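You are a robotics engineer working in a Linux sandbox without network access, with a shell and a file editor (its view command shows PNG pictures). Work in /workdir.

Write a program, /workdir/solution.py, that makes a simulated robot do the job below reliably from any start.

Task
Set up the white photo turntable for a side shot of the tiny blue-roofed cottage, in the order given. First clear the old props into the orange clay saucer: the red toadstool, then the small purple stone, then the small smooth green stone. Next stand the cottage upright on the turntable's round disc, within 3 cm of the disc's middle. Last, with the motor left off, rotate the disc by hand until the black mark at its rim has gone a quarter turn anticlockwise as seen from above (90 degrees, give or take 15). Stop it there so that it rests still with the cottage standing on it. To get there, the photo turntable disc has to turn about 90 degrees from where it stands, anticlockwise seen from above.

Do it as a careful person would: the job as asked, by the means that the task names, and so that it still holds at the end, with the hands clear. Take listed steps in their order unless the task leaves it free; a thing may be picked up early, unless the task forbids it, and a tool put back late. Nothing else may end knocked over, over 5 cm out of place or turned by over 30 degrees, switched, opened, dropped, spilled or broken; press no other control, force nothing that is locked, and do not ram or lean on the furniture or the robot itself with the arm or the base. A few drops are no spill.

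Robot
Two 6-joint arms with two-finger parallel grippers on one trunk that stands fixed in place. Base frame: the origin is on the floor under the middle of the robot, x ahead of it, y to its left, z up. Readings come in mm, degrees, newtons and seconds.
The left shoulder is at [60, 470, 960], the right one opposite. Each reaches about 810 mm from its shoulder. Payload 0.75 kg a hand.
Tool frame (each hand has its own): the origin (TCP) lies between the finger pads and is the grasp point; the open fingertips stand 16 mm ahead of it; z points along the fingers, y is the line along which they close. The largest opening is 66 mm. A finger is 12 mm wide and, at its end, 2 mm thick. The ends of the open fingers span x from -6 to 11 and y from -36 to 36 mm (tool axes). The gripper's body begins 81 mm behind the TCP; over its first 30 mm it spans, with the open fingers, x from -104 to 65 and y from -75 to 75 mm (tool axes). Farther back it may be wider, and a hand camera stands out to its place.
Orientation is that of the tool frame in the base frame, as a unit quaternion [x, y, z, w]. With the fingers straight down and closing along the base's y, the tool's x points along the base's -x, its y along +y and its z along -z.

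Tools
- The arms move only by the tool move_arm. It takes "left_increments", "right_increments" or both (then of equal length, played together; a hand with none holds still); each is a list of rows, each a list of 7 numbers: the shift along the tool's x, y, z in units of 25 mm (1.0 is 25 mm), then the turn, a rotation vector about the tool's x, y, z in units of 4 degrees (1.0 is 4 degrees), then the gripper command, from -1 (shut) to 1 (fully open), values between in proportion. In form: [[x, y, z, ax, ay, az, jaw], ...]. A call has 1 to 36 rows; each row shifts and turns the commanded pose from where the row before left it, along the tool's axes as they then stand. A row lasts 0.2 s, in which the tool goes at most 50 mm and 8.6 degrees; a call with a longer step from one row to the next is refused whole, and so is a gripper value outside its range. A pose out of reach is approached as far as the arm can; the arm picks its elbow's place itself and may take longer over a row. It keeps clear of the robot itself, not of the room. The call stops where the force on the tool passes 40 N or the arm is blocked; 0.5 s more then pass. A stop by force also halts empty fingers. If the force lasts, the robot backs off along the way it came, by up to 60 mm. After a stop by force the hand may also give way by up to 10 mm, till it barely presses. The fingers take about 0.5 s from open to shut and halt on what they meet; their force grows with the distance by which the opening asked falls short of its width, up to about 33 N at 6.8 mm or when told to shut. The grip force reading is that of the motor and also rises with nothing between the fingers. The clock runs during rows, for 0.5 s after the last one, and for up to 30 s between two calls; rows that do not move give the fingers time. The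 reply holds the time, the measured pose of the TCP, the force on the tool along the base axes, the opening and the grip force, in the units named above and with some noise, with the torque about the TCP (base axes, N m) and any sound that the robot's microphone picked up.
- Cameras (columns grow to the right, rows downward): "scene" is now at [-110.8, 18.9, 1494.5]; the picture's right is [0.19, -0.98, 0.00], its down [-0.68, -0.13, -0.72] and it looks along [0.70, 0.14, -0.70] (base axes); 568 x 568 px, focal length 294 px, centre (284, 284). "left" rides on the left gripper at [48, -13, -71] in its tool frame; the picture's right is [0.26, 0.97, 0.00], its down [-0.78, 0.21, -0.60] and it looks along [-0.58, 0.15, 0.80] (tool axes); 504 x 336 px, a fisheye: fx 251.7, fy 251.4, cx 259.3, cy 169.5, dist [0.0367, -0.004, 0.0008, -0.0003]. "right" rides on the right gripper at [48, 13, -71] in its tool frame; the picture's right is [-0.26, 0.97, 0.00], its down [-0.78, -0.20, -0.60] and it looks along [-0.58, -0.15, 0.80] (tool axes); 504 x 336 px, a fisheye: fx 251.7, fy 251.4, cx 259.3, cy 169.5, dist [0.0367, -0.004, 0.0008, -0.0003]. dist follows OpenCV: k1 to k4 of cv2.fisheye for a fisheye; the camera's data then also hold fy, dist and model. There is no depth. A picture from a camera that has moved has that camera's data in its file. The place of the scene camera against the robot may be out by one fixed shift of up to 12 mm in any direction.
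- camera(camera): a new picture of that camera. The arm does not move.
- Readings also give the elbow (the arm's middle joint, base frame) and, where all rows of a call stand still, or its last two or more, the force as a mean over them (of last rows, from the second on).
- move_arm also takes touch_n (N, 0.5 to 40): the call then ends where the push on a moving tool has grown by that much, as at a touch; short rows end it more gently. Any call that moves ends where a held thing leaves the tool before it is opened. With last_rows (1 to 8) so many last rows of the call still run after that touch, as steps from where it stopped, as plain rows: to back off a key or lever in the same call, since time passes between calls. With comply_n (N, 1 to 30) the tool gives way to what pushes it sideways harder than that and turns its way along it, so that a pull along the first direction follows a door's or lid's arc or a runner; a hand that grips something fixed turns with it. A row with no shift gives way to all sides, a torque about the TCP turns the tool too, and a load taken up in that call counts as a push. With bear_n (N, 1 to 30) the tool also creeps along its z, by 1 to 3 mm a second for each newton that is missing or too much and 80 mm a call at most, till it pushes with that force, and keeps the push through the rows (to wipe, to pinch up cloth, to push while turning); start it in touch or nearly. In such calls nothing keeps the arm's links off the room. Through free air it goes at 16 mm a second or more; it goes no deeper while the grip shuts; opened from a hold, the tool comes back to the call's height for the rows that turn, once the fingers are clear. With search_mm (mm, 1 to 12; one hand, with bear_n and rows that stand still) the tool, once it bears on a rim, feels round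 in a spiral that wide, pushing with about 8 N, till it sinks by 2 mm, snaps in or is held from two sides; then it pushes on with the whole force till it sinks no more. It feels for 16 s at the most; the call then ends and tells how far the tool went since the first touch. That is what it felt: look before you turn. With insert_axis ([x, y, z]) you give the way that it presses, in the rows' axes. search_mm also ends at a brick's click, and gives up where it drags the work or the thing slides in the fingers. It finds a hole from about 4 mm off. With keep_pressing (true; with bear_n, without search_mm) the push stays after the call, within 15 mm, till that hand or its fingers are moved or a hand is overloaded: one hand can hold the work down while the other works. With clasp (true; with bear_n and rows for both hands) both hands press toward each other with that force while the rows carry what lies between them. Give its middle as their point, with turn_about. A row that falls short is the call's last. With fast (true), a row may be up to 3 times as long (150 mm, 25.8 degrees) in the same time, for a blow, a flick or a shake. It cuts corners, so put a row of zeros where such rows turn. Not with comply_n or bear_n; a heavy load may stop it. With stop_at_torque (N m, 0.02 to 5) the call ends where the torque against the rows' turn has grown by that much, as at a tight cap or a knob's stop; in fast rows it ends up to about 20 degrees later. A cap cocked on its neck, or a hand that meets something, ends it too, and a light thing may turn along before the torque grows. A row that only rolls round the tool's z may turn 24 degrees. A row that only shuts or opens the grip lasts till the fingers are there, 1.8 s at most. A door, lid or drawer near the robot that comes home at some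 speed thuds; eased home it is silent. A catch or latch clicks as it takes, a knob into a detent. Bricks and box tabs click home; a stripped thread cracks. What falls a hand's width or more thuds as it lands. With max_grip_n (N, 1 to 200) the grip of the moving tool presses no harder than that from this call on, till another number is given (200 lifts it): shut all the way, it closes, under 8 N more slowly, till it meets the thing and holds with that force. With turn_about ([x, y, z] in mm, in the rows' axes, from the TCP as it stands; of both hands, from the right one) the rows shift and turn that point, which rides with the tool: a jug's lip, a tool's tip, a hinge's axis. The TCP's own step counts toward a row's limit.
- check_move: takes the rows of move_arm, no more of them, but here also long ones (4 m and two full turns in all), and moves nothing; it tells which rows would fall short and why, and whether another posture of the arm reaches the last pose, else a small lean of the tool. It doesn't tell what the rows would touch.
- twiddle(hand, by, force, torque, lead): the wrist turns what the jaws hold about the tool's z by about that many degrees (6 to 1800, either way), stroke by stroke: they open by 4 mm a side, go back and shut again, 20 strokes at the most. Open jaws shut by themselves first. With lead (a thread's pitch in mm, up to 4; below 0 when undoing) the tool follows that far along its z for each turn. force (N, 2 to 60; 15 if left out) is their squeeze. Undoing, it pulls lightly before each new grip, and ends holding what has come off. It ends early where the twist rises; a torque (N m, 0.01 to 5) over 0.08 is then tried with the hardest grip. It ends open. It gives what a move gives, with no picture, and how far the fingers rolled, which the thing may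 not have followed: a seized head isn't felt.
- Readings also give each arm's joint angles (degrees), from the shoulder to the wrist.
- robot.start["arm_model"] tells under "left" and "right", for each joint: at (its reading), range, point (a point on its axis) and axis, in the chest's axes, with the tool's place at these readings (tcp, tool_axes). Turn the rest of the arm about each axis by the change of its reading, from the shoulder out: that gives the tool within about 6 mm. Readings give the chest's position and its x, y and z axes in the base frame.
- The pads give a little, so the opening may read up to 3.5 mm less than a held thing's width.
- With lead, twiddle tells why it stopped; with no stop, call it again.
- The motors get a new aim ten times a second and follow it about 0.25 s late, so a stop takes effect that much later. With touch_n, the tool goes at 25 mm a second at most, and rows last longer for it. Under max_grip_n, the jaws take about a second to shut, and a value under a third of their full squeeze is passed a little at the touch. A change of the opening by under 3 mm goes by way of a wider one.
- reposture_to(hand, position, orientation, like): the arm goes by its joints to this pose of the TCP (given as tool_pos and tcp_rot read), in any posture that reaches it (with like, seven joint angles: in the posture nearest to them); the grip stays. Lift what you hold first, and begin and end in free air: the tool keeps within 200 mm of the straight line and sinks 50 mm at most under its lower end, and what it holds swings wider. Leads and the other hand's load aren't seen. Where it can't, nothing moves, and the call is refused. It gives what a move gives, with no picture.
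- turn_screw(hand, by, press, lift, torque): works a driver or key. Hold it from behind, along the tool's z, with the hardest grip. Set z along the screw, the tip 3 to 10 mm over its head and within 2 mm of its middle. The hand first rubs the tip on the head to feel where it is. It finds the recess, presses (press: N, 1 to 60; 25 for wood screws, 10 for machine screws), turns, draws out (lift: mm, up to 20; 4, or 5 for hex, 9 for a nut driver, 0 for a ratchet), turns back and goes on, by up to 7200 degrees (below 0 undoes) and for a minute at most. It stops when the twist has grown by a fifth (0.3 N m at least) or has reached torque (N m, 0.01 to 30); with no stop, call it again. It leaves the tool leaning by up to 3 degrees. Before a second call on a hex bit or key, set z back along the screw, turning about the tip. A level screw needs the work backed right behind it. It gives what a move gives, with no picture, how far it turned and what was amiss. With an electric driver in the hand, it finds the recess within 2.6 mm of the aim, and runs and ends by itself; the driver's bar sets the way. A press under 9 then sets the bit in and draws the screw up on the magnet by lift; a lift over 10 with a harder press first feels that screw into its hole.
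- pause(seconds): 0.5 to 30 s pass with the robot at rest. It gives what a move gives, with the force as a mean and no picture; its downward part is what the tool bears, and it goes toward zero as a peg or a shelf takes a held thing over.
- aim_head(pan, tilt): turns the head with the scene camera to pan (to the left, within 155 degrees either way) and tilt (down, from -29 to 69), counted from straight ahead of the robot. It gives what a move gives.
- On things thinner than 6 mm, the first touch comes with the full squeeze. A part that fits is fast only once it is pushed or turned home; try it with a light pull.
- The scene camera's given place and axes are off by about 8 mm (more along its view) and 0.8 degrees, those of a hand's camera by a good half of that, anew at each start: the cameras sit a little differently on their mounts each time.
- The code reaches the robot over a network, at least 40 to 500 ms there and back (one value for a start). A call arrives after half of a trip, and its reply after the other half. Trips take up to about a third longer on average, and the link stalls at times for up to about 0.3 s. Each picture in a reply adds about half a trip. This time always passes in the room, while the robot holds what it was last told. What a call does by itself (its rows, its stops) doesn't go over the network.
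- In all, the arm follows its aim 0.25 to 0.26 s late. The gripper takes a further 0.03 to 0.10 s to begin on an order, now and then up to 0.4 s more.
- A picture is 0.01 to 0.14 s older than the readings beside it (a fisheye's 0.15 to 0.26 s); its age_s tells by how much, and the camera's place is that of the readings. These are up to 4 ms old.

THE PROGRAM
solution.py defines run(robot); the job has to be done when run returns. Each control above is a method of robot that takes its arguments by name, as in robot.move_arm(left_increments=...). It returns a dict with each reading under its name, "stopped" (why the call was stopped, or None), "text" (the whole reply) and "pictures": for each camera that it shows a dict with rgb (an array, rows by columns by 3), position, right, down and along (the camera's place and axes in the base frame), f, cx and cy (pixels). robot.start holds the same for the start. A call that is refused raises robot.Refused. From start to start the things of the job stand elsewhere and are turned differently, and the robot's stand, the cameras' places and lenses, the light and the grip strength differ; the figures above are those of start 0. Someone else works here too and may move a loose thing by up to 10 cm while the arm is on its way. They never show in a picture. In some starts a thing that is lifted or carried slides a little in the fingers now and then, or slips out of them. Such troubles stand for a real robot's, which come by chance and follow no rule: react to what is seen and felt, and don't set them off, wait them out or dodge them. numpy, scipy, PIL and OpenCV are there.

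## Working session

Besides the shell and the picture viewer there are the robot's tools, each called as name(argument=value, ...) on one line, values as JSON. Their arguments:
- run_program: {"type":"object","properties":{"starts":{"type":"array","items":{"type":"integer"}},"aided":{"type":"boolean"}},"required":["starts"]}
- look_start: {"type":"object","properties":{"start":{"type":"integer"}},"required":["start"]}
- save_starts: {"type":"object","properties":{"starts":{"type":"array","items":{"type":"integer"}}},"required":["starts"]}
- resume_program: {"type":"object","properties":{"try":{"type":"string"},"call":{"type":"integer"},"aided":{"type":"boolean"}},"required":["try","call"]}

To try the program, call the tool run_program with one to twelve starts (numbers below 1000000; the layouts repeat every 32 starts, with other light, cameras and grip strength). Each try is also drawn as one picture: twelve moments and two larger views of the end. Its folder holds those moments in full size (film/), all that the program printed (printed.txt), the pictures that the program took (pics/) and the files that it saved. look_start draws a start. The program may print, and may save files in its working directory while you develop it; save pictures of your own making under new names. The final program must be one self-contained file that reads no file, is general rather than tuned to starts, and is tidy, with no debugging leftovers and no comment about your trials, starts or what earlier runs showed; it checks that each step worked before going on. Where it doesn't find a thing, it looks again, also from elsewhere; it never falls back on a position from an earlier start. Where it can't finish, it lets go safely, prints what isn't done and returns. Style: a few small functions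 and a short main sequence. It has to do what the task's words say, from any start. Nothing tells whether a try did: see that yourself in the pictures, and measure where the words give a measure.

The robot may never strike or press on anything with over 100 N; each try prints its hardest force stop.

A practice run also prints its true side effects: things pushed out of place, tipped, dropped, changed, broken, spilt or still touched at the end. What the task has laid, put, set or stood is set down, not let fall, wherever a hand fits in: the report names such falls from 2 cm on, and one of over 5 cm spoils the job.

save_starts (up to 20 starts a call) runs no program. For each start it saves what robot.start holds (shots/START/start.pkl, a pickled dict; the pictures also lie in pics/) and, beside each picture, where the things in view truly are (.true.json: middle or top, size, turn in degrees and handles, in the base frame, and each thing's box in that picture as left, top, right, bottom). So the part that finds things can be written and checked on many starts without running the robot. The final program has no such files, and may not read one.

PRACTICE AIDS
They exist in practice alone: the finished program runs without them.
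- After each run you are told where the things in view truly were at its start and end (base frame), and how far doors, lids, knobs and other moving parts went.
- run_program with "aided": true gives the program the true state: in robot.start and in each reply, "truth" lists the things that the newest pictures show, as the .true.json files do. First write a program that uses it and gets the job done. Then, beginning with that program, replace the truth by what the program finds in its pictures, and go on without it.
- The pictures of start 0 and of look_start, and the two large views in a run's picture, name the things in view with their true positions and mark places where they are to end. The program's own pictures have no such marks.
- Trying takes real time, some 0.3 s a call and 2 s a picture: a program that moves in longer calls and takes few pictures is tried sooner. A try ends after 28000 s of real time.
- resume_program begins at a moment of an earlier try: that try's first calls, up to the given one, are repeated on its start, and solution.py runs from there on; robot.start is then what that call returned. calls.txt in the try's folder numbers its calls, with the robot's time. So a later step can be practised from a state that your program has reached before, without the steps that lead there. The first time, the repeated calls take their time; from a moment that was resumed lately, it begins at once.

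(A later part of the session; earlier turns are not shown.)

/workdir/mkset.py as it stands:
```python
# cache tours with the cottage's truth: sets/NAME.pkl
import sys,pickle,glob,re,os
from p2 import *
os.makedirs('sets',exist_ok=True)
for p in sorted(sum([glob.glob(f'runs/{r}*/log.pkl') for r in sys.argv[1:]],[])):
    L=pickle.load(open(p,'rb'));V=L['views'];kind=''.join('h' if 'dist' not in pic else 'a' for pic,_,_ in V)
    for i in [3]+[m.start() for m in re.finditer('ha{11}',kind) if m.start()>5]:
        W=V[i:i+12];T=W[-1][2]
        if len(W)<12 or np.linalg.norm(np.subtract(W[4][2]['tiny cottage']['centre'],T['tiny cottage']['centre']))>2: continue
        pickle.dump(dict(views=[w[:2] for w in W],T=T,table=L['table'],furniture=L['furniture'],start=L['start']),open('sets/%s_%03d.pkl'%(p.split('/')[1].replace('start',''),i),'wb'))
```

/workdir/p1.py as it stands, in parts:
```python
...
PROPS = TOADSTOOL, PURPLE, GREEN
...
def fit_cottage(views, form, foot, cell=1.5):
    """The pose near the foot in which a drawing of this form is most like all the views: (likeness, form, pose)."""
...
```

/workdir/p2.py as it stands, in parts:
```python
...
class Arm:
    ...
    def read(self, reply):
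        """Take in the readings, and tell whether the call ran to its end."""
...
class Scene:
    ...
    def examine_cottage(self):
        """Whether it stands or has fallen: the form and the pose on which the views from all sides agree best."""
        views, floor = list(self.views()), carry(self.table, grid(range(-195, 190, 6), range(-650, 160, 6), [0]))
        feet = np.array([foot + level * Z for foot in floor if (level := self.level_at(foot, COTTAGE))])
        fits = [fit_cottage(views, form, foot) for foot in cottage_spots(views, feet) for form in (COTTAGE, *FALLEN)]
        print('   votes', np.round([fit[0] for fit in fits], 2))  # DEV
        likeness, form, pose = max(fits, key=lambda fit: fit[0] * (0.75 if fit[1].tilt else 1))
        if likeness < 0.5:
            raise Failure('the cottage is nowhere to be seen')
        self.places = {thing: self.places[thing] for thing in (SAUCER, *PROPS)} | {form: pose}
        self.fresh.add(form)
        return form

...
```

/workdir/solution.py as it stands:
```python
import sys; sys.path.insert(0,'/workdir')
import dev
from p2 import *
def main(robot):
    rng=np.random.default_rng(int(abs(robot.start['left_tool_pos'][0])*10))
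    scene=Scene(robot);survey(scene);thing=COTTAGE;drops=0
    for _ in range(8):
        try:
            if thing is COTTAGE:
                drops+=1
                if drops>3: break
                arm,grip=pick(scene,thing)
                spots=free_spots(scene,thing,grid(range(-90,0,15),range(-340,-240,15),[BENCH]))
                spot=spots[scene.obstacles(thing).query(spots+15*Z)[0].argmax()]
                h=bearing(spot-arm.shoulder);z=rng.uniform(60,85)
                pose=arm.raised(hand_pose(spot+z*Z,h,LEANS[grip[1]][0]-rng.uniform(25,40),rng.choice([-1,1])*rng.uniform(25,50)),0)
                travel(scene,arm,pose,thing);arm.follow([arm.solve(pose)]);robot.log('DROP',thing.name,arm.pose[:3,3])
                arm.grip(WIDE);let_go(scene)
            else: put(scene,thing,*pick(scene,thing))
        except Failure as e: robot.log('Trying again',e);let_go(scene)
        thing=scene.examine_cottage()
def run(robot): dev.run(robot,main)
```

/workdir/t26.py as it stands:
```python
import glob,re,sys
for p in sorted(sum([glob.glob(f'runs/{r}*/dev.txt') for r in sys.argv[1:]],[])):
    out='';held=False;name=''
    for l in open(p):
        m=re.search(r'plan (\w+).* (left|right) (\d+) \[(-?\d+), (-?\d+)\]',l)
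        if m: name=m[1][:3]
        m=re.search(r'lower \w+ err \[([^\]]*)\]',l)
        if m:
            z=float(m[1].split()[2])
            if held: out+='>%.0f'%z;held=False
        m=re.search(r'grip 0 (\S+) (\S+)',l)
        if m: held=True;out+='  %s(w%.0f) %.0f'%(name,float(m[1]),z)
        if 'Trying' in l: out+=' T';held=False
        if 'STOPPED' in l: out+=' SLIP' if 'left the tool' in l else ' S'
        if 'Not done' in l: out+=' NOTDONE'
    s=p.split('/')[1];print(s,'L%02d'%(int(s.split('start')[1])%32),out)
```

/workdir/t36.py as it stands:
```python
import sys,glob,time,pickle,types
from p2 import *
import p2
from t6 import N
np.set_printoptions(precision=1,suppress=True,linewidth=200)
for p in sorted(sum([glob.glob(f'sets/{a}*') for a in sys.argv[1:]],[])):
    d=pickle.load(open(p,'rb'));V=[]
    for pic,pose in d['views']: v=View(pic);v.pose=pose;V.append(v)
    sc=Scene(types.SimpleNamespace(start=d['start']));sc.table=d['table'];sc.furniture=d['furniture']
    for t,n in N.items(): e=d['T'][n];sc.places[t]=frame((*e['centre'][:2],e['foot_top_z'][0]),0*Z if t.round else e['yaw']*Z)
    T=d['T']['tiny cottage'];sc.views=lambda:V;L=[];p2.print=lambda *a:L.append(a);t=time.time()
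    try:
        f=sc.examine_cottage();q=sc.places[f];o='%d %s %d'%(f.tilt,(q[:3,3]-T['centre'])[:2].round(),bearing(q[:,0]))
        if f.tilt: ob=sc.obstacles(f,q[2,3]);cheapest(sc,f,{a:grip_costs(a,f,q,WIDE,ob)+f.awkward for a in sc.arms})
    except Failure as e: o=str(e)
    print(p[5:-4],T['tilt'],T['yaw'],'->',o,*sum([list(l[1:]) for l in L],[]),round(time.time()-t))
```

```bash
cd /workdir && cat > cs.sh <<'E'
#!/bin/bash
for r in "$@"; do echo "== $r"; grep -E "TRUE tiny|plan (fal)|votes|hover|DROP|grip 0|Trying|STOP" $r/dev.txt | sed -E 's/  +/ /g; s/np.float64//g; s/err (\[[^]]*\]).*F /\1 F/; s/; the comm.*//; s/\(the readings.*//; s/tiny cottage //; s/fallen cottage //' | awk '{if(!($2=="plan" && p=="grip")) print; p=$2}' | cut -c1-110; done
E
chmod +x cs.sh; ./cs.sh runs/017_*
```

```text
== runs/017_start226
 6 TRUE [510.0, -126.0, 898.0] -133.0 0
 111 grip 0 27.2 17.5 [ 511.8 -117.8 900.6]
 121 DROP cottage [ 417.2 -117.4 941.6]
 129 TRUE [387.0, -111.0, 902.0] -147.0 0
 182 votes [4.4 1.4 2. 0.3 0. 0.1 0.2 0.1]
 214 grip 0 28.0 17.6 [ 389.9 -105.1 906.1]
 224 DROP cottage [ 426.5 -101.3 947.6]
 233 TRUE [387.0, -105.0, 899.0] -95.0 84
 286 votes [1. 2.9 4.5 1. 1.1 2.6 4. 0.9]
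 286 plan 25.8 right 330 [-10, 0] 0 [ 452. -167. 880.] 67 63
 323 hover 0.62 [1.5 0. ] 180
 333 grip 0 35.4 19.0 [382.5 -98.8 901.8]
 369 TRUE [453.0, -172.0, 895.0] 169.0 84
 430 votes [1.8 3. 5.1 1.9 1.8 3. 4.9 1.9]
 430 plan 4.2 right 0 [0, 0] 55 [ 557. -165. 882.] 63 73
 447 hover 0.59 [0. 1.5] 80
 455 grip 0 35.0 19.1 [ 451.3 -164.7 897.5]
 484 TRUE [546.0, -164.0, 898.0] 76.0 0
 544 votes [6.1 2.3 4.7 1. 6.1 2.3 4.8 1.3]
 574 grip 0 27.0 17.9 [ 546.2 -155. 900.3]
 585 DROP cottage [ 443.9 -135. 945.8]
 594 TRUE [391.0, -229.0, 895.0] -80.0 81
 647 votes [1. 3.6 5.3 0.8 0.9 3.7 4.9 0.8]
 647 plan 3.3 right 0 [0, 0] 55 [ 557. -165. 882.] 89 73
 662 hover 0.49 [1.5 0. ] 10
 671 grip 0 35.0 19.3 [ 393.7 -227.4 898.4]
 698 TRUE [544.0, -164.0, 898.0] -103.0 0
 759 votes [6.4 2.3 5. 1. 6.5 2.3 5.1 1.2]
== runs/017_start229
 5 TRUE [449.0, -170.0, 898.0] -119.0 0
 111 grip 0 27.4 20.9 [ 450. -165.9 899.7]
 120 DROP cottage [ 401.7 -149.5 938.6]
 127 TRUE [387.0, -130.0, 892.0] -171.0 135
 168 votes [0.4 0.9 1.2 2. 0.4 1.1 1.3 5.1]
 168 plan 1.5 right 0 [-20, 0] 30 [ 455. -136. 883.] 57 81
 187 hover 0.6 [-1.5 1.5] 100
 193 grip 0 35.3 21.4 [ 384.9 -124.3 896. ]
 218 TRUE [457.0, -135.0, 895.0] 89.0 84
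 265 votes [0.2 1.8 3.3 1.5 0.2 1.8 3.3 1.5]
 265 plan 3.0 right 0 [-10, 0] 55 [ 315. -171. 882.] 44 117
 285 TRUE [516.0, -160.0, 895.0] 88.0 84
 285 hover 0.0 [-15. 3.] -80
 290 grip 0 0.0 17.3 [ 458. -136.3 897.1]
 292 Trying again the fingers missed the fallen cottage
 339 votes [0.1 0.9 1.9 1.4 0.1 0.9 2. 1.4]
 339 plan 7.0 right 0 [20, 0] 10 [ 315. -171. 880.] 65 101
 375 hover 0.18 [1.5 0. ] 0
 381 grip 0 34.9 21.4 [ 515.8 -158.4 900.2]
 423 TRUE [315.0, -173.0, 895.0] 136.0 84
 470 votes [1.4 3.3 5.8 1.8 0.9 3.2 5.2 1.9]
 470 plan 2.1 right 0 [-20, 0] 50 [ 315. -171. 882.] 75 115
 489 hover 0.67 [0. 0.] 50
 495 grip 0 34.9 21.4 [ 317.2 -169.6 896.8]
 522 TRUE [310.0, -171.0, 898.0] 87.0 0
 569 votes [7.5 2.4 3.1 0.7 7.6 2. 3. 0.2]
 594 grip 0 28.1 21.5 [ 309.1 -177.4 902. ]
 604 DROP cottage [381.7 -23.4 941.1]
 612 TRUE [451.0, -55.0, 895.0] 15.0 81
 653 votes [2. 3.2 5.1 1.6 1.9 3.3 5.2 1.7]
 653 plan 5.2 right 0 [0, 0] 55 [ 315. -171. 882.] 29 117
 674 hover 0.49 [1.5 1.5] 100
 679 grip 0 34.9 21.0 [452.2 -52.1 899.6]
 706 TRUE [307.0, -169.0, 898.0] -92.0 0
 753 votes [7.9 2.7 3.3 0.7 7.9 2.8 3.3 0.7]
 778 grip 0 28.4 21.3 [ 307.7 -175.3 902. ]
 787 DROP cottage [331.1 -14.4 963.2]
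 794 TRUE [316.0, -23.0, 896.0] -39.0 135
 835 votes [0.5 0.3 0.4 0.2 0. 0.4 0.6 3.5]
== runs/017_start234
 5 TRUE [314.0, -5.0, 898.0] -163.0 0
 83 TRUE [378.0, -50.0, 898.0] -160.0 0
 83 Trying again the cottage is not where it was
 130 votes [6.2 2.2 2.4 0.5 6.2 2.2 2.4 0.5]
 156 grip 0 33.3 19.8 [373.8 -55.6 901.1]
 165 STOPPED stopped in row 3 (left hand): the force on the tool passed its limit at 40 N 
 168 DROP cottage [350.2 50.3 983.5]
 175 TRUE [375.0, 18.0, 898.0] 135.0 0
 216 votes [2.7 1. 1.1 0.2 0.1 0.2 0.2 0.1]
 241 grip 0 26.7 18.1 [374.6 12.7 903.1]
 249 STOPPED stopped in row 3 (left hand): the force on the tool passed its limit at 47 N 
 252 DROP cottage [262.2 55.2 986.7]
 253 STOPPED stopped in row 1 (left hand): the force on the tool passed its limit at 51 N 
 260 TRUE [223.0, 382.0, 15.0] -163.0 81
 301 votes [0.5 0.3 0.4 0.2 0.1 0.2 0.2 0.1]
== runs/017_start249
 6 TRUE [334.0, 1.0, 898.0] 103.0 0
 90 grip 0 27.0 17.8 [340.6 -8.9 899.3]
 98 STOPPED stopped in row 3 (left hand): the force on the tool passed its limit at 48 N 
 101 DROP cottage [310. 87.9 997.1]
 102 STOPPED stopped in row 1 (left hand): the force on the tool passed its limit at 56 N 
 108 TRUE [138.0, 90.0, 848.0] 133.0 81
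 150 votes [0. 0.1 0.1 0.1 2.5 2.2 2.4 1.4]
 171 Trying again the cottage is not where it was
 219 votes [0. 0. 0.1 0.1 2.5 2.3 2.5 1.4]
 240 Trying again the cottage is not where it was
 288 votes [0. 0. 0. 0. 2.4 2.2 2.4 1.4]
```

```bash
cd /workdir && python - <<'E'
s=open('p2.py').read()
s=s.replace("""        fits = [fit_cottage(views""","""        feet = feet[cKDTree([self.places[prop][:3, 3] for prop in PROPS]).query(feet)[0] > 30]
        fits = [fit_cottage(views""")
open('p2.py','w').write(s)
E
python mkset.py 017; python t36.py 017_249 017_234 015_*_02 | cut -c1-150; cp dev.py solution.py
```

```text
015_160_022 84 4.0 -> 84 [4. 2.] -90 [0.2 0.5 0.6 0.1 0.2 0.7 0.7 0.1] fallen cottage 3.2 right 180 [40, 0] 20 [ 441. -166.  878.] 54 50 10
015_162_021 42 124.0 -> the cottage is nowhere to be seen [0.  0.  0.  0.  0.  0.2 0.2 0.2] 5
015_166_022 21 1.0 -> 0 [-2.  3.] 10 [1.4 0.9 0.9 0.2 0.  0.1 0.2 0.2] 5
015_169_021 84 -1.0 -> 82 [ 0. -1.] -90 [0.2 0.4 0.6 0.2 0.2 0.6 0.8 0.3] fallen cottage 3.1 right 180 [35, 0] 20 [ 368. -134.  882.] 74 54 9
017_234_003 0 -163.0 -> 0 [-2.  1.] 20 [4.9 1.5 1.7 0.3 5.4 1.5 1.9 0.3] 6
017_234_016 0 -160.0 -> 0 [-3. -0.] 20 [6.2 2.2 2.4 0.5 6.2 2.2 2.4 0.5] 5
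017_234_029 0 135.0 -> 0 [-4.  0.] 130 [2.7 1.  1.1 0.2 0.1 0.2 0.2 0.1] 6
017_234_042 81 -163.0 -> the cottage is nowhere to be seen [0.5 0.3 0.4 0.2 0.1 0.2 0.2 0.1] 5
017_249_003 0 103.0 -> 0 [ 6. -5.] 100 [5.2 1.5 2.1 0.3 0.  0.1 0.2 0.2] 5
017_249_016 81 133.0 -> the cottage is nowhere to be seen [0.  0.1 0.1 0.1 0.  0.1 0.1 0.1] 5
017_249_029 81 133.0 -> the cottage is nowhere to be seen [0.  0.  0.1 0.1 0.  0.1 0.1 0.1] 6
017_249_042 81 133.0 -> the cottage is nowhere to be seen [0.  0.  0.  0.  0.  0.1 0.2 0.2] 6
```

run_program(starts=[260,264,267,270,271,275,276,280], aided=true)

```text
start 260: the program ran to its end; ended at 385 s after 242 calls; force stops 0; side effects: none; picture: runs/018_start260/film.png
truly, at the start (base frame, mm): clay toadstool middle [589.0, 301.0, 1002.0], turned 113.0 degrees; clay saucer middle [520.0, 19.0, 889.0], turned 177.0 degrees; tumbled amethyst middle [502.0, 310.0, 997.0], turned -27.0 degrees; tumbled jade middle [468.0, -78.0, 889.0], turned -121.0 degrees; tiny cottage middle [533.0, 109.0, 898.0], turned -40.0 degrees; turntable disc top [540.0, 320.0, 988.0], turned -90.0 degrees; photo turntable disc middle [540.0, 320.0, 982.0], turned to -0.0 degrees (shut 0.0, open 360.0); clip jar clip middle [424.0, -351.0, 1047.0], turned to 0.0 degrees (shut 0.0, open 150.0); clip jar lid middle [479.0, -351.0, 1052.0], turned to -0.0 degrees (shut 0.0, open 220.0); clip jar middle [480.0, -351.0, 962.0], turned -90.0 degrees; small spray bottle trigger middle [589.0, -411.0, 1060.0], turned to -0.0 degrees (shut 0.0, open 20.0); twine reel crank middle [490.0, 780.0, 1045.0], turned to -0.0 degrees (shut 0.0, open 360.0); clip jar clip middle [424.0, -191.0, 1047.0], turned to 0.0 degrees (shut 0.0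, open 150.0); clip jar lid middle [479.0, -191.0, 1052.0], turned to -0.0 degrees (shut 0.0, open 220.0); small spray bottle middle [620.0, -411.0, 992.0], turned 0.0 degrees; clip jar middle [480.0, -191.0, 962.0], turned -90.0 degrees
truly, at the end (base frame, mm): clay toadstool middle [527.0, 14.0, 898.0], turned 79.0 degrees; clay saucer middle [511.0, 22.0, 889.0], turned 175.0 degrees; tumbled amethyst middle [504.0, 39.0, 893.0], turned -64.0 degrees; tumbled jade middle [494.0, 11.0, 893.0], turned -60.0 degrees; tiny cottage middle [537.0, 323.0, 1006.0], turned 64.0 degrees; turntable disc top [540.0, 320.0, 988.0], turned 7.0 degrees; photo turntable disc middle [540.0, 320.0, 982.0], turned to 97.5 degrees (shut 0.0, open 360.0); twine reel crank middle [490.0, 780.0, 1045.0], turned to -0.0 degrees (shut 0.0, open 360.0); clip jar clip middle [424.0, -351.0, 1047.0], turned to 0.0 degrees (shut 0.0, open 150.0); clip jar lid middle [479.0, -351.0, 1052.0], turned to -0.0 degrees (shut 0.0, open 220.0); photo turntable switch middle [377.0, 420.0, 932.0], turned to 0.0 degrees (shut 0.0, open 90.0); small spray bottle trigger middle [589.0, -411.0, 1060.0], turned to -0.0 degrees (shut 0.0, open 20.0); clip jar middle [480.0, -351.0, 962.0], turned -90.0 degrees
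truly, parts that move: photo turntable disc turns from 0 (shut) to 360 (open) degrees: -0 at the start, -0 to 98.2 on the way, 97.5 at the end; clip jar clip turns from 0 (shut) to 150 (open) degrees: 0 at the start, 0 to 0 on the way, 0 at the end; clip jar lid turns from 0 (shut) to 220 (open) degrees: -0 at the start, -0 to -0 on the way, -0 at the end; small spray bottle trigger turns from 0 (shut) to 20 (open) degrees: -0 at the start, -0 to -0 on the way, -0 at the end; twine reel crank turns from 0 (shut) to 360 (open) degrees: -0 at the start, -0 to -0 on the way, -0 at the end; clip jar clip turns from 0 (shut) to 150 (open) degrees: 0 at the start, 0 to 0 on the way, 0 at the end; clip jar lid turns from 0 (shut) to 220 (open) degrees: -0 at the start, -0 to -0 on the way, -0 at the end; photo turntable switch turns from 0 (shut) to 90 (open) degrees: 0 at the start, 0 to 0 on the way, 0 at the end

start 264: the program ran to its end; ended at 411 s after 282 calls; force stops 0; side effects: none; picture: runs/018_start264/film.png
truly, at the start (base frame, mm): clay toadstool middle [583.0, 270.0, 1002.0], turned 0.0 degrees; clay saucer middle [415.0, 46.0, 889.0], turned -9.0 degrees; tumbled amethyst middle [614.0, 340.0, 997.0], turned 59.0 degrees; tumbled jade middle [521.0, -68.0, 889.0], turned 125.0 degrees; tiny cottage middle [573.0, 39.0, 898.0], turned 69.0 degrees; turntable disc top [540.0, 320.0, 988.0], turned -90.0 degrees; photo turntable disc middle [540.0, 320.0, 982.0], turned to -0.0 degrees (shut 0.0, open 360.0); clip jar clip middle [424.0, -354.0, 1047.0], turned to 0.0 degrees (shut 0.0, open 150.0); clip jar lid middle [479.0, -354.0, 1052.0], turned to -0.0 degrees (shut 0.0, open 220.0); clip jar middle [480.0, -354.0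, 962.0], turned -90.0 degrees; small spray bottle trigger middle [589.0, -414.0, 1060.0], turned to -0.0 degrees (shut 0.0, open 20.0); clip jar clip middle [424.0, -194.0, 1047.0], turned to 0.0 degrees (shut 0.0, open 150.0); twine reel crank middle [490.0, 780.0, 1045.0], turned to -0.0 degrees (shut 0.0, open 360.0); clip jar lid middle [479.0, -194.0, 1052.0], turned to -0.0 degrees (shut 0.0, open 220.0); small spray bottle middle [620.0, -414.0, 992.0], turned 0.0 degrees; clip jar middle [480.0, -194.0, 962.0], turned -90.0 degrees
truly, at the end (base frame, mm): clay toadstool middle [429.0, 31.0, 898.0], turned -58.0 degrees; clay saucer middle [414.0, 45.0, 889.0], turned -9.0 degrees; tumbled amethyst middle [407.0, 64.0, 893.0], turned -51.0 degrees; tumbled jade middle [393.0, 36.0, 892.0], turned 11.0 degrees; tiny cottage middle [538.0, 322.0, 1006.0], turned 132.0 degrees; turntable disc top [540.0, 320.0, 988.0], turned -3.0 degrees; photo turntable disc middle [540.0, 320.0, 982.0], turned to 86.6 degrees (shut 0.0, open 360.0); clip jar clip middle [424.0, -354.0, 1047.0], turned to 0.0 degrees (shut 0.0, open 150.0); twine reel crank middle [490.0, 780.0, 1045.0], turned to -0.0 degrees (shut 0.0, open 360.0); clip jar lid middle [479.0, -354.0, 1052.0], turned to -0.0 degrees (shut 0.0, open 220.0); photo turntable switch middle [377.0, 420.0, 932.0], turned to 0.0 degrees (shut 0.0, open 90.0); small spray bottle trigger middle [589.0, -414.0, 1060.0], turned to -0.0 degrees (shut 0.0, open 20.0); clip jar middle [480.0, -354.0, 962.0], turned -90.0 degrees
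truly, parts that move: photo turntable disc turns from 0 (shut) to 360 (open) degrees: -0 at the start, -0.4 to 87.1 on the way, 86.6 at the end; clip jar clip turns from 0 (shut) to 150 (open) degrees: 0 at the start, 0 to 0 on the way, 0 at the end; clip jar lid turns from 0 (shut) to 220 (open) degrees: -0 at the start, -0 to -0 on the way, -0 at the end; small spray bottle trigger turns from 0 (shut) to 20 (open) degrees: -0 at the start, -0 to -0 on the way, -0 at the end; clip jar clip turns from 0 (shut) to 150 (open) degrees: 0 at the start, 0 to 0 on the way, 0 at the end; twine reel crank turns from 0 (shut) to 360 (open) degrees: -0 at the start, -0 to -0 on the way, -0 at the end; clip jar lid turns from 0 (shut) to 220 (open) degrees: -0 at the start, -0 to -0 on the way, -0 at the end; photo turntable switch turns from 0 (shut) to 90 (open) degrees: 0 at the start, 0 to 0 on the way, 0 at the end
Trying again: something slipped out of the right hand

start 267: the program ran to its end; ended at 352 s after 238 calls; force stops 0; side effects: none; picture: runs/018_start267/film.png
truly, at the start (base frame, mm): clay toadstool middle [560.0, 322.0, 1002.0], turned 131.0 degrees; clay saucer middle [425.0, 18.0, 889.0], turned 29.0 degrees; tumbled amethyst middle [535.0, 257.0, 997.0], turned 40.0 degrees; tumbled jade middle [487.0, -108.0, 889.0], turned 147.0 degrees; tiny cottage middle [601.0, -2.0, 898.0], turned 163.0 degrees; turntable disc top [490.0, 270.0, 988.0], turned -90.0 degrees; photo turntable disc middle [490.0, 270.0, 982.0], turned to -0.0 degrees (shut 0.0, open 360.0); clip jar clip middle [374.0, -456.0, 1047.0], turned to 0.0 degrees (shut 0.0, open 150.0); clip jar lid middle [429.0, -456.0, 1052.0], turned to -0.0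 degrees (shut 0.0, open 220.0); clip jar clip middle [374.0, -296.0, 1047.0], turned to 0.0 degrees (shut 0.0, open 150.0); clip jar lid middle [429.0, -296.0, 1052.0], turned to -0.0 degrees (shut 0.0, open 220.0); clip jar middle [430.0, -456.0, 962.0], turned -90.0 degrees; small spray bottle trigger middle [539.0, -516.0, 1060.0], turned to -0.0 degrees (shut 0.0, open 20.0); twine reel crank middle [440.0, 730.0, 1045.0], turned to -0.0 degrees (shut 0.0, open 360.0); clip jar middle [430.0, -296.0, 962.0], turned -90.0 degrees; small spray bottle middle [570.0, -516.0, 992.0], turned 0.0 degrees
truly, at the end (base frame, mm): clay toadstool middle [439.0, 11.0, 898.0], turned 107.0 degrees; clay saucer middle [425.0, 20.0, 889.0], turned 35.0 degrees; tumbled amethyst middle [416.0, 39.0, 893.0], turned -57.0 degrees; tumbled jade middle [405.0, 11.0, 897.0], turned -141.0 degrees; tiny cottage middle [491.0, 267.0, 1006.0], turned -73.0 degrees; turntable disc top [490.0, 270.0, 988.0], turned 2.0 degrees; photo turntable disc middle [490.0, 270.0, 982.0], turned to 91.7 degrees (shut 0.0, open 360.0); clip jar clip middle [374.0, -456.0, 1047.0], turned to 0.0 degrees (shut 0.0, open 150.0); clip jar lid middle [429.0, -456.0, 1052.0], turned to -0.0 degrees (shut 0.0, open 220.0); twine reel crank middle [440.0, 730.0, 1045.0], turned to -0.0 degrees (shut 0.0, open 360.0); small spray bottle trigger middle [539.0, -516.0, 1060.0], turned to -0.0 degrees (shut 0.0, open 20.0); clip jar middle [430.0, -456.0, 962.0], turned -90.0 degrees; clip jar lid middle [429.0, -296.0, 1052.0], turned to -0.0 degrees (shut 0.0, open 220.0); photo turntable switch middle [327.0, 370.0, 932.0], turned to 0.0 degrees (shut 0.0, open 90.0); small spray bottle middle [570.0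, -516.0, 992.0], turned 0.0 degrees; clip jar middle [430.0, -296.0, 962.0], turned -90.0 degrees
truly, parts that move: photo turntable disc turns from 0 (shut) to 360 (open) degrees: -0 at the start, -0.2 to 92 on the way, 91.7 at the end; clip jar clip turns from 0 (shut) to 150 (open) degrees: 0 at the start, 0 to 0 on the way, 0 at the end; clip jar lid turns from 0 (shut) to 220 (open) degrees: -0 at the start, -0 to -0 on the way, -0 at the end; clip jar clip turns from 0 (shut) to 150 (open) degrees: 0 at the start, 0 to 0 on the way, 0 at the end; clip jar lid turns from 0 (shut) to 220 (open) degrees: -0 at the start, -0 to -0 on the way, -0 at the end; small spray bottle trigger turns from 0 (shut) to 20 (open) degrees: -0 at the start, -0 to -0 on the way, -0 at the end; twine reel crank turns from 0 (shut) to 360 (open) degrees: -0 at the start, -0 to -0 on the way, -0 at the end; photo turntable switch turns from 0 (shut) to 90 (open) degrees: 0 at the start, 0 to 0 on the way, 0 at the end

start 270: the program ran to its end; ended at 884 s after 565 calls; force stops 0; side effects: none; picture: runs/018_start270/film.png
truly, at the start (base frame, mm): clay toadstool middle [431.0, 246.0, 1002.0], turned 163.0 degrees; clay saucer middle [477.0, 10.0, 889.0], turned -18.0 degrees; tumbled amethyst middle [491.0, 344.0, 997.0], turned -95.0 degrees; tumbled jade middle [389.0, -103.0, 889.0], turned -11.0 degrees; tiny cottage middle [571.0, 65.0, 898.0], turned -134.0 degrees; turntable disc top [490.0, 320.0, 988.0], turned -90.0 degrees; photo turntable disc middle [490.0, 320.0, 982.0], turned to 0.0 degrees (shut 0.0, open 360.0); clip jar clip middle [374.0, -348.0, 1047.0], turned to 0.0 degrees (shut 0.0, open 150.0); clip jar lid middle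 [429.0, -348.0, 1052.0], turned to -0.0 degrees (shut 0.0, open 220.0); small spray bottle trigger middle [539.0, -408.0, 1060.0], turned to -0.0 degrees (shut 0.0, open 20.0); clip jar middle [430.0, -348.0, 962.0], turned -90.0 degrees; clip jar clip middle [374.0, -188.0, 1047.0], turned to 0.0 degrees (shut 0.0, open 150.0); photo turntable switch middle [327.0, 420.0, 932.0], turned to 0.0 degrees (shut 0.0, open 90.0); clip jar lid middle [429.0, -188.0, 1052.0], turned to -0.0 degrees (shut 0.0, open 220.0); small spray bottle middle [570.0, -408.0, 992.0], turned 0.0 degrees; clip jar middle [430.0, -188.0, 962.0], turned -90.0 degrees
truly, at the end (base frame, mm): clay toadstool middle [487.0, 2.0, 898.0], turned 179.0 degrees; clay saucer middle [475.0, 14.0, 889.0], turned -19.0 degrees; tumbled amethyst middle [465.0, 34.0, 893.0], turned -79.0 degrees; tumbled jade middle [449.0, 12.0, 899.0], turned 28.0 degrees; tiny cottage middle [489.0, 322.0, 1006.0], turned -108.0 degrees; turntable disc top [490.0, 320.0, 988.0], turned -5.0 degrees; photo turntable disc middle [490.0, 320.0, 982.0], turned to 84.9 degrees (shut 0.0, open 360.0); twine reel crank middle [440.0, 780.0, 1045.0], turned to -0.0 degrees (shut 0.0, open 360.0); clip jar clip middle [374.0, -348.0, 1047.0], turned to 0.0 degrees (shut 0.0, open 150.0); clip jar lid middle [429.0, -348.0, 1052.0], turned to -0.0 degrees (shut 0.0, open 220.0); small spray bottle trigger middle [539.0, -408.0, 1060.0], turned to -0.0 degrees (shut 0.0, open 20.0); photo turntable switch middle [327.0, 420.0, 932.0], turned to 0.0 degrees (shut 0.0, open 90.0); clip jar middle [430.0, -348.0, 962.0], turned -90.0 degrees; small spray bottle middle [570.0, -408.0, 992.0], turned 0.0 degrees
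truly, parts that move: photo turntable disc turns from 0 (shut) to 360 (open) degrees: 0 at the start, -0.7 to 84.9 on the way, 84.9 at the end; clip jar clip turns from 0 (shut) to 150 (open) degrees: 0 at the start, 0 to 0 on the way, 0 at the end; clip jar lid turns from 0 (shut) to 220 (open) degrees: -0 at the start, -0 to -0 on the way, -0 at the end; small spray bottle trigger turns from 0 (shut) to 20 (open) degrees: -0 at the start, -0 to -0 on the way, -0 at the end; clip jar clip turns from 0 (shut) to 150 (open) degrees: 0 at the start, 0 to 0 on the way, 0 at the end; photo turntable switch turns from 0 (shut) to 90 (open) degrees: 0 at the start, 0 to 0 on the way, 0 at the end; clip jar lid turns from 0 (shut) to 220 (open) degrees: -0 at the start, -0 to -0 on the way, -0 at the end; twine reel crank turns from 0 (shut) to 360 (open) degrees: -0 at the start, -0 to -0 on the way, -0 at the end
Trying again: something slipped out of the left hand
Trying again: something slipped out of the left hand

start 271: the program ran to its end; ended at 373 s after 243 calls; force stops 0; side effects: none; picture: runs/018_start271/film.png
truly, at the start (base frame, mm): clay toadstool middle [475.0, 378.0, 1002.0], turned -114.0 degrees; clay saucer middle [417.0, 72.0, 889.0], turned -164.0 degrees; tumbled amethyst middle [541.0, 346.0, 997.0], turned -179.0 degrees; tumbled jade middle [521.0, 8.0, 889.0], turned -20.0 degrees; tiny cottage middle [580.0, 88.0, 898.0], turned 0.0 degrees; turntable disc top [540.0, 320.0, 988.0], turned -90.0 degrees; photo turntable disc middle [540.0, 320.0, 982.0], turned to -0.0 degrees (shut 0.0, open 360.0); clip jar clip middle [440.0, -380.0, 1047.0], turned to 0.0 degrees (shut 0.0, open 150.0); clip jar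 lid middle [495.0, -380.0, 1052.0], turned to -0.0 degrees (shut 0.0, open 220.0); clip jar middle [496.0, -380.0, 962.0], turned -90.0 degrees; clip jar clip middle [440.0, -220.0, 1047.0], turned to 0.0 degrees (shut 0.0, open 150.0); small spray bottle trigger middle [606.0, -440.0, 1060.0], turned to -0.0 degrees (shut 0.0, open 20.0); clip jar lid middle [495.0, -220.0, 1052.0], turned to -0.0 degrees (shut 0.0, open 220.0); twine reel crank middle [490.0, 780.0, 1045.0], turned to -0.0 degrees (shut 0.0, open 360.0); clip jar middle [496.0, -220.0, 962.0], turned -90.0 degrees; small spray bottle middle [637.0, -440.0, 992.0], turned 0.0 degrees
truly, at the end (base frame, mm): clay toadstool middle [427.0, 63.0, 898.0], turned -176.0 degrees; clay saucer middle [413.0, 70.0, 889.0], turned -169.0 degrees; tumbled amethyst middle [404.0, 89.0, 893.0], turned 86.0 degrees; tumbled jade middle [399.0, 59.0, 893.0], turned 56.0 degrees; tiny cottage middle [540.0, 315.0, 1006.0], turned 92.0 degrees; turntable disc top [540.0, 320.0, 988.0], turned -1.0 degrees; photo turntable disc middle [540.0, 320.0, 982.0], turned to 89.5 degrees (shut 0.0, open 360.0); clip jar clip middle [440.0, -380.0, 1047.0], turned to 0.0 degrees (shut 0.0, open 150.0); clip jar lid middle [495.0, -380.0, 1052.0], turned to -0.0 degrees (shut 0.0, open 220.0); twine reel crank middle [490.0, 780.0, 1045.0], turned to -0.0 degrees (shut 0.0, open 360.0); photo turntable switch middle [377.0, 420.0, 932.0], turned to 0.0 degrees (shut 0.0, open 90.0); small spray bottle trigger middle [606.0, -440.0, 1060.0], turned to -0.0 degrees (shut 0.0, open 20.0); clip jar middle [496.0, -380.0, 962.0], turned -90.0 degrees
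truly, parts that move: photo turntable disc turns from 0 (shut) to 360 (open) degrees: -0 at the start, -0 to 89.5 on the way, 89.5 at the end; clip jar clip turns from 0 (shut) to 150 (open) degrees: 0 at the start, 0 to 0 on the way, 0 at the end; clip jar lid turns from 0 (shut) to 220 (open) degrees: -0 at the start, -0 to -0 on the way, -0 at the end; clip jar clip turns from 0 (shut) to 150 (open) degrees: 0 at the start, 0 to 0 on the way, 0 at the end; small spray bottle trigger turns from 0 (shut) to 20 (open) degrees: -0 at the start, -0 to -0 on the way, -0 at the end; clip jar lid turns from 0 (shut) to 220 (open) degrees: -0 at the start, -0 to -0 on the way, -0 at the end; twine reel crank turns from 0 (shut) to 360 (open) degrees: -0 at the start, -0 to -0 on the way, -0 at the end; photo turntable switch turns from 0 (shut) to 90 (open) degrees: 0 at the start, 0 to 0 on the way, 0 at the end
Trying again: the red toadstool is not where it was

start 275: the program ran to its end; ended at 444 s after 264 calls; force stops 0; side effects: none; picture: runs/018_start275/film.png
truly, at the start (base frame, mm): clay toadstool middle [622.0, 280.0, 1002.0], turned -86.0 degrees; clay saucer middle [450.0, 43.0, 889.0], turned -13.0 degrees; tumbled amethyst middle [527.0, 286.0, 997.0], turned -61.0 degrees; tumbled jade middle [500.0, -218.0, 889.0], turned -90.0 degrees; tiny cottage middle [615.0, 2.0, 898.0], turned -11.0 degrees; turntable disc top [590.0, 270.0, 988.0], turned -90.0 degrees; photo turntable disc middle [590.0, 270.0, 982.0], turned to -0.0 degrees (shut 0.0, open 360.0); clip jar clip middle [474.0, -467.0, 1047.0], turned to 0.0 degrees (shut 0.0, open 150.0); clip jar lid middle [529.0, -467.0, 1052.0], turned to -0.0 degrees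 (shut 0.0, open 220.0); clip jar lid middle [529.0, -307.0, 1052.0], turned to -0.0 degrees (shut 0.0, open 220.0); clip jar middle [530.0, -467.0, 962.0], turned -90.0 degrees; twine reel crank middle [540.0, 730.0, 1045.0], turned to -0.0 degrees (shut 0.0, open 360.0); clip jar middle [530.0, -307.0, 962.0], turned -90.0 degrees; small spray bottle trigger middle [639.0, -527.0, 1060.0], turned to -0.0 degrees (shut 0.0, open 20.0); fern leaf middle [470.0, 850.0, 881.0], turned -180.0 degrees; small spray bottle middle [670.0, -527.0, 992.0], turned 0.0 degrees
truly, at the end (base frame, mm): clay toadstool middle [459.0, 46.0, 898.0], turned -73.0 degrees; clay saucer middle [443.0, 38.0, 889.0], turned -11.0 degrees; tumbled amethyst middle [422.0, 43.0, 893.0], turned -24.0 degrees; tumbled jade middle [443.0, 22.0, 893.0], turned 71.0 degrees; tiny cottage middle [585.0, 269.0, 1006.0], turned 31.0 degrees; turntable disc top [590.0, 270.0, 988.0], turned 1.0 degrees; photo turntable disc middle [590.0, 270.0, 982.0], turned to 90.7 degrees (shut 0.0, open 360.0); clip jar clip middle [474.0, -467.0, 1047.0], turned to 0.0 degrees (shut 0.0, open 150.0); clip jar lid middle [529.0, -467.0, 1052.0], turned to -0.0 degrees (shut 0.0, open 220.0); twine reel crank middle [540.0, 730.0, 1045.0], turned to -0.0 degrees (shut 0.0, open 360.0); clip jar clip middle [474.0, -307.0, 1047.0], turned to 0.0 degrees (shut 0.0, open 150.0); small spray bottle trigger middle [639.0, -527.0, 1060.0], turned to -0.0 degrees (shut 0.0, open 20.0); clip jar middle [530.0, -467.0, 962.0], turned -90.0 degrees; photo turntable switch middle [427.0, 370.0, 932.0], turned to 0.0 degrees (shut 0.0, open 90.0); clip jar lid middle [529.0, -307.0, 1052.0], turned to -0.0 degrees (shut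 0.0, open 220.0)
truly, parts that move: photo turntable disc turns from 0 (shut) to 360 (open) degrees: -0 at the start, -0.3 to 90.7 on the way, 90.7 at the end; clip jar clip turns from 0 (shut) to 150 (open) degrees: 0 at the start, 0 to 0 on the way, 0 at the end; clip jar lid turns from 0 (shut) to 220 (open) degrees: -0 at the start, -0 to -0 on the way, -0 at the end; clip jar lid turns from 0 (shut) to 220 (open) degrees: -0 at the start, -0 to -0 on the way, -0 at the end; twine reel crank turns from 0 (shut) to 360 (open) degrees: -0 at the start, -0 to -0 on the way, -0 at the end; small spray bottle trigger turns from 0 (shut) to 20 (open) degrees: -0 at the start, -0 to -0 on the way, -0 at the end; photo turntable switch turns from 0 (shut) to 90 (open) degrees: 0 at the start, 0 to 0 on the way, 0 at the end; tampers drawer slides from 0 (shut) to 270 (open) mm: 0 at the start, 0 to 0 on the way, 0 at the end

start 276: the program ran to its end; ended at 487 s after 325 calls; force stops 0; side effects: none; picture: runs/018_start276/film.png
truly, at the start (base frame, mm): clay toadstool middle [528.0, 193.0, 1002.0], turned 82.0 degrees; clay saucer middle [469.0, -61.0, 889.0], turned -5.0 degrees; tumbled amethyst middle [514.0, 322.0, 997.0], turned -172.0 degrees; tumbled jade middle [576.0, -131.0, 889.0], turned 83.0 degrees; tiny cottage middle [669.0, -100.0, 898.0], turned -166.0 degrees; turntable disc top [590.0, 270.0, 988.0], turned -90.0 degrees; photo turntable disc middle [590.0, 270.0, 982.0], turned to 0.0 degrees (shut 0.0, open 360.0); clip jar clip middle [474.0, -450.0, 1047.0], turned to 0.0 degrees (shut 0.0, open 150.0); clip jar lid middle [529.0, -450.0, 1052.0], turned to -0.0 degrees (shut 0.0, open 220.0); clip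 jar clip middle [474.0, -290.0, 1047.0], turned to 0.0 degrees (shut 0.0, open 150.0); clip jar lid middle [529.0, -290.0, 1052.0], turned to -0.0 degrees (shut 0.0, open 220.0); clip jar middle [530.0, -450.0, 962.0], turned -90.0 degrees; twine reel crank middle [540.0, 730.0, 1045.0], turned to -0.0 degrees (shut 0.0, open 360.0); small spray bottle trigger middle [639.0, -510.0, 1060.0], turned to -0.0 degrees (shut 0.0, open 20.0); clip jar middle [530.0, -290.0, 962.0], turned -90.0 degrees; fern leaf middle [470.0, 850.0, 881.0], turned -180.0 degrees
truly, at the end (base frame, mm): clay toadstool middle [473.0, -70.0, 898.0], turned 31.0 degrees; clay saucer middle [459.0, -57.0, 889.0], turned -10.0 degrees; tumbled amethyst middle [455.0, -39.0, 893.0], turned 96.0 degrees; tumbled jade middle [440.0, -64.0, 893.0], turned 99.0 degrees; tiny cottage middle [589.0, 267.0, 1006.0], turned -110.0 degrees; turntable disc top [590.0, 270.0, 988.0], turned -4.0 degrees; photo turntable disc middle [590.0, 270.0, 982.0], turned to 85.5 degrees (shut 0.0, open 360.0); clip jar clip middle [474.0, -450.0, 1047.0], turned to 0.0 degrees (shut 0.0, open 150.0); clip jar lid middle [529.0, -450.0, 1052.0], turned to -0.0 degrees (shut 0.0, open 220.0); twine reel crank middle [540.0, 730.0, 1045.0], turned to -0.0 degrees (shut 0.0, open 360.0); small spray bottle trigger middle [639.0, -510.0, 1060.0], turned to -0.0 degrees (shut 0.0, open 20.0); clip jar clip middle [474.0, -290.0, 1047.0], turned to 0.0 degrees (shut 0.0, open 150.0); photo turntable switch middle [427.0, 370.0, 932.0], turned to 0.0 degrees (shut 0.0, open 90.0); clip jar middle [530.0, -450.0, 962.0], turned -90.0 degrees; clip jar lid middle [529.0, -290.0, 1052.0], turned to -0.0 degrees (shut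 0.0, open 220.0)
truly, parts that move: photo turntable disc turns from 0 (shut) to 360 (open) degrees: 0 at the start, -0.3 to 85.8 on the way, 85.5 at the end; clip jar clip turns from 0 (shut) to 150 (open) degrees: 0 at the start, 0 to 0 on the way, 0 at the end; clip jar lid turns from 0 (shut) to 220 (open) degrees: -0 at the start, -0 to -0 on the way, -0 at the end; clip jar clip turns from 0 (shut) to 150 (open) degrees: 0 at the start, 0 to 0 on the way, 0 at the end; clip jar lid turns from 0 (shut) to 220 (open) degrees: -0 at the start, -0 to -0 on the way, -0 at the end; twine reel crank turns from 0 (shut) to 360 (open) degrees: -0 at the start, -0 to -0 on the way, -0 at the end; small spray bottle trigger turns from 0 (shut) to 20 (open) degrees: -0 at the start, -0 to -0 on the way, -0 at the end; photo turntable switch turns from 0 (shut) to 90 (open) degrees: 0 at the start, 0 to 0 on the way, 0 at the end

start 280: the program ran to its end; ended at 480 s after 333 calls; force stops 0; side effects: none; picture: runs/018_start280/film.png
truly, at the start (base frame, mm): clay toadstool middle [535.0, 187.0, 1002.0], turned 76.0 degrees; clay saucer middle [416.0, -5.0, 889.0], turned -26.0 degrees; tumbled amethyst middle [496.0, 244.0, 997.0], turned 82.0 degrees; tumbled jade middle [490.0, -173.0, 889.0], turned 51.0 degrees; tiny cottage middle [557.0, -58.0, 898.0], turned -11.0 degrees; turntable disc top [540.0, 220.0, 988.0], turned -90.0 degrees; photo turntable disc middle [540.0, 220.0, 982.0], turned to 0.0 degrees (shut 0.0, open 360.0); clip jar clip middle [424.0, -455.0, 1047.0], turned to 0.0 degrees (shut 0.0, open 150.0); clip jar lid middle [479.0, -455.0, 1052.0], turned to -0.0 degrees (shut 0.0, open 220.0); clip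 jar lid middle [479.0, -295.0, 1052.0], turned to -0.0 degrees (shut 0.0, open 220.0); clip jar middle [480.0, -455.0, 962.0], turned -90.0 degrees; photo turntable switch middle [377.0, 320.0, 932.0], turned to 0.0 degrees (shut 0.0, open 90.0); small spray bottle trigger middle [589.0, -515.0, 1060.0], turned to -0.0 degrees (shut 0.0, open 20.0); clip jar middle [480.0, -295.0, 962.0], turned -90.0 degrees; small spray bottle middle [620.0, -515.0, 992.0], turned 0.0 degrees; moss cushion middle [609.0, -350.0, 893.0]
truly, at the end (base frame, mm): clay toadstool middle [417.0, 7.0, 898.0], turned 90.0 degrees; clay saucer middle [409.0, -7.0, 889.0], turned -26.0 degrees; tumbled amethyst middle [387.0, -10.0, 894.0], turned 157.0 degrees; tumbled jade middle [413.0, -24.0, 893.0], turned 106.0 degrees; tiny cottage middle [537.0, 218.0, 1006.0], turned 49.0 degrees; turntable disc top [540.0, 220.0, 988.0], turned 2.0 degrees; photo turntable disc middle [540.0, 220.0, 982.0], turned to 92.1 degrees (shut 0.0, open 360.0); clip jar clip middle [424.0, -455.0, 1047.0], turned to 0.0 degrees (shut 0.0, open 150.0); clip jar lid middle [479.0, -455.0, 1052.0], turned to -0.0 degrees (shut 0.0, open 220.0); twine reel crank middle [490.0, 680.0, 1045.0], turned to -0.0 degrees (shut 0.0, open 360.0); small spray bottle trigger middle [589.0, -515.0, 1060.0], turned to -0.0 degrees (shut 0.0, open 20.0); clip jar clip middle [424.0, -295.0, 1047.0], turned to 0.0 degrees (shut 0.0, open 150.0); clip jar middle [480.0, -455.0, 962.0], turned -90.0 degrees; clip jar lid middle [479.0, -295.0, 1052.0], turned to -0.0 degrees (shut 0.0, open 220.0); photo turntable switch middle [377.0, 320.0, 932.0], turned to 0.0 degrees (shut 0.0, open 90.0); small spray bottle middle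 [620.0, -515.0, 992.0], turned 0.0 degrees
truly, parts that move: photo turntable disc turns from 0 (shut) to 360 (open) degrees: 0 at the start, -0.5 to 92.1 on the way, 92.1 at the end; clip jar clip turns from 0 (shut) to 150 (open) degrees: 0 at the start, 0 to 0 on the way, 0 at the end; clip jar lid turns from 0 (shut) to 220 (open) degrees: -0 at the start, -0 to -0 on the way, -0 at the end; clip jar lid turns from 0 (shut) to 220 (open) degrees: -0 at the start, -0 to -0 on the way, -0 at the end; photo turntable switch turns from 0 (shut) to 90 (open) degrees: 0 at the start, 0 to 0 on the way, 0 at the end; small spray bottle trigger turns from 0 (shut) to 20 (open) degrees: -0 at the start, -0 to -0 on the way, -0 at the end; twine reel crank turns from 0 (shut) to 360 (open) degrees: -0 at the start, -0 to -0 on the way, -0 at the end; clip jar clip turns from 0 (shut) to 150 (open) degrees: 0 at the start, 0 to 0 on the way, 0 at the end
```

```bash
cd /workdir; python t26.py 018; ./cs.sh runs/018_start270; grep -hE "mark|TRUE photo" runs/018_start2{60,70,76}/dev.txt | sed -E 's/  +/ /g; s/photo turntable disc \[[^]]*\]//' | tr '\n' ';'; echo; grep -h votes runs/018*/dev.txt | sed -E 's/  +/ /g' | cut -c1-34 | tr '\n' ';'; grep -B6 -A6 STOPPED runs/018_start264/dev.txt | sed -E 's/  +/ /g' | cut -c1-140
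```

```text
018_start260 L04   red(w25) 1>2  pur(w19) 0>2  gre(w30) 1>2  cot(w30) 2>4
018_start264 L08   red(w25) 1>0  pur(w22) 2>2  gre(w32) 1 SLIP T  gre(w23) -0>4  cot(w34) 1>1
018_start267 L11   red(w24) -1>0  pur(w20) 1>1  gre(w26) 1>11  cot(w28) 0>3
018_start270 L14   red(w22) 1>9  pur(w19) 2>2  gre(w24) 2>21  cot(w30) 9 SLIP T  fal(w36) 8>4  fal(w36) 1 SLIP T  fal(w35) 1>-0  fal(w35) -0>6  cot(w27) -1>1
018_start271 L15  T  red(w21) 0>2  pur(w19) 0>8  gre(w24) 2>3  cot(w30) -1>0
018_start275 L19   red(w26) 2>2  pur(w19) 1>2  gre(w31) 1>2  cot(w28) 1>2
018_start276 L20   red(w26) 1>4  pur(w20) 1>5  gre(w30) 1>2  cot(w29) 1>3  cot(w28) 1>1
018_start280 L24   red(w25) -0>2  pur(w19) -0>3  gre(w24) -0>2  cot(w28) 1>4  cot(w27) -0>1
== runs/018_start270
 5 TRUE [571.0, 65.0, 898.0] -134.0 0
 92 grip 0 22.3 19.6 [ 439.3 237.7 1011.6]
 149 grip 0 19.0 19.1 [ 500.9 335.2 1008.3]
 206 grip 0 24.2 18.8 [ 390.7 -105.9 899.8]
 266 grip 0 30.2 19.5 [578.2 58. 910.6]
 270 STOPPED stopped in row 5 (left hand): the held thing left the tool
 270 Trying again: something slipped out of the left hand
 276 TRUE [487.0, 117.0, 894.0] -163.0 115
 318 votes [0.5 0.5 0.7 0.6 0.2 0.3 0.3 0.4]
 325 plan 12.9 left 15 [0, 0] 56 [372. 100. 882.] 30 100
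 363 hover 0.01 [ 3. -1.5] -70
 368 grip 0 36.5 19.2 [495.3 103. 901.1]
 393 TRUE [385.0, 107.0, 894.0] -102.0 115
 441 votes [0.1 0.1 0.1 0.1 0.1 0.5 0.4 1. ]
 441 plan 7.9 left 270 [-10, 0] 0 [372. 65. 880.] 55 57
 479 hover 0.19 [-1.5 -1.5] -10
 485 grip 0 36.4 19.6 [386.6 92.7 898.3]
 489 STOPPED stopped in row 3 (left hand): the held thing left the tool
 489 Trying again: something slipped out of the left hand
 496 TRUE [423.0, 108.0, 892.0] -52.0 135
 537 votes [0.1 0.1 0.1 0.1 0. 0.2 0.3 1.2]
 545 plan 2.0 left 0 [-20, 0] 30 [371. 30. 883.] 54 75
 560 hover 0.28 [-3. 1.5] -140
 567 grip 0 35.1 19.2 [425.6 97.9 895.3]
 590 TRUE [365.0, 36.0, 895.0] 74.0 84
 640 votes [0.5 3.2 4.2 1. 0.5 3.3 4.1 1. ]
 640 plan 3.6 left 0 [0, 0] 55 [372. 100. 882.] 47 97
 661 hover 0.5 [ 0. -1.5] -20
 669 grip 0 35.0 19.2 [373. 30.5 896.2]
 692 TRUE [357.0, 104.0, 898.0] 94.0 0
 741 votes [4.2 1.3 2. 0.3 0.2 0.2 0.2 0.1]
 759 TRUE [375.0, 18.0, 898.0] 95.0 0
 774 grip 0 27.2 18.9 [380.5 8. 899. ]
 795 TRUE [492.0, 321.0, 1006.0] 166.0 0
 842 votes [1.7 0.4 0.5 0.3 0.5 0.3 0.3 0.1]
 882 TRUE [489.0, 322.0, 1006.0] -108.0 0
 4 TRUE  -0.0 None; 108 TRUE  0.1 None; 166 TRUE  4.5 None; 284 TRUE  5.3 None; 350 mark 186.0 87.5; 382 TRUE  97.5 None; 382 mark 276.5 -3.0; 5 TRUE  0.0 None; 100 TRUE  -0.7 None; 854 mark 179.0 90.25; 882 TRUE  84.9 None; 882 mark 263.5 5.75; 4 TRUE  0.0 None; 101 TRUE  -0.3 None; 148 TRUE  -0.1 None; 423 mark 180.5 89.75; 453 TRUE  57.7 None; 453 mark 238.0 32.25; 476 TRUE  85.5 None; 476 mark 266.0 4.25;
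 337 votes [3.5 0.9 1.1 0.5 0.6 0.; 368 votes [2.5 0.8 1. 0.6 0. 0.1 ; 308 votes [3.1 0.8 1.1 0.3 0.5 0.; 318 votes [0.5 0.5 0.7 0.6 0.2 0.; 441 votes [0.1 0.1 0.1 0.1 0.1 0.; 537 votes [0.1 0.1 0.1 0.1 0. 0.2; 640 votes [0.5 3.2 4.2 1. 0.5 3.3; 741 votes [4.2 1.3 2. 0.3 0.2 0.2; 842 votes [1.7 0.4 0.5 0.3 0.5 0.; 320 votes [2.2 0.8 0.8 0.2 0.6 0.; 358 votes [3. 0.9 1.3 0.5 0.5 0.3; 317 votes [3.3 1.6 1.4 0.3 0. 0.2; 410 votes [2.1 0.6 0.8 0.2 0.6 0.; 308 votes [6.8 2.6 2.7 0.7 6.6 2.; 414 votes [3.4 0.9 1. 0.4 0. 0.1 ; 178 look 24 gre[520. -71. 880.]-57
 184 lower right err [ 0.7 -0.2 0.7] [ 0.2 -0.1 0.2] lag [ 0.1 -1.4 0.2 -0. -0.4 -0.1] F [8.2, 10.2, 3.4]
 186 grip 0 32.3 17.7 [517.9 -69.7 899.4]
 189 lift 31.8 [482.9 -62.2 958.1]
 189 plan green stone 1.5 right 225 [35, 0] 20 [398. 36. 884.] 0 43
 189 ways [34. 39. 46. 87.]
 192 STOPPED stopped in row 5 (right hand): the held thing left the tool; the commanded pose is now the measured one
 192 Trying again: something slipped out of the right hand
 197 TRUE tumbled amethyst [409.0, 67.0, 893.0] -51.0 0
 197 TRUE tumbled jade [468.0, -15.0, 887.0] 121.0 147
 197 look 25 red[430. 33. 884.]0 gre[472. -18. 880.]86 pur[413. 65. 884.]131 sau[415. 44. 880.]0
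 197 plan green stone 1.9 right 345 [20, 0] 20 [397. 35. 884.] 43 44
 209 look 26 gre[471. -15. 880.]112 sau[417. 44. 880.]0
```

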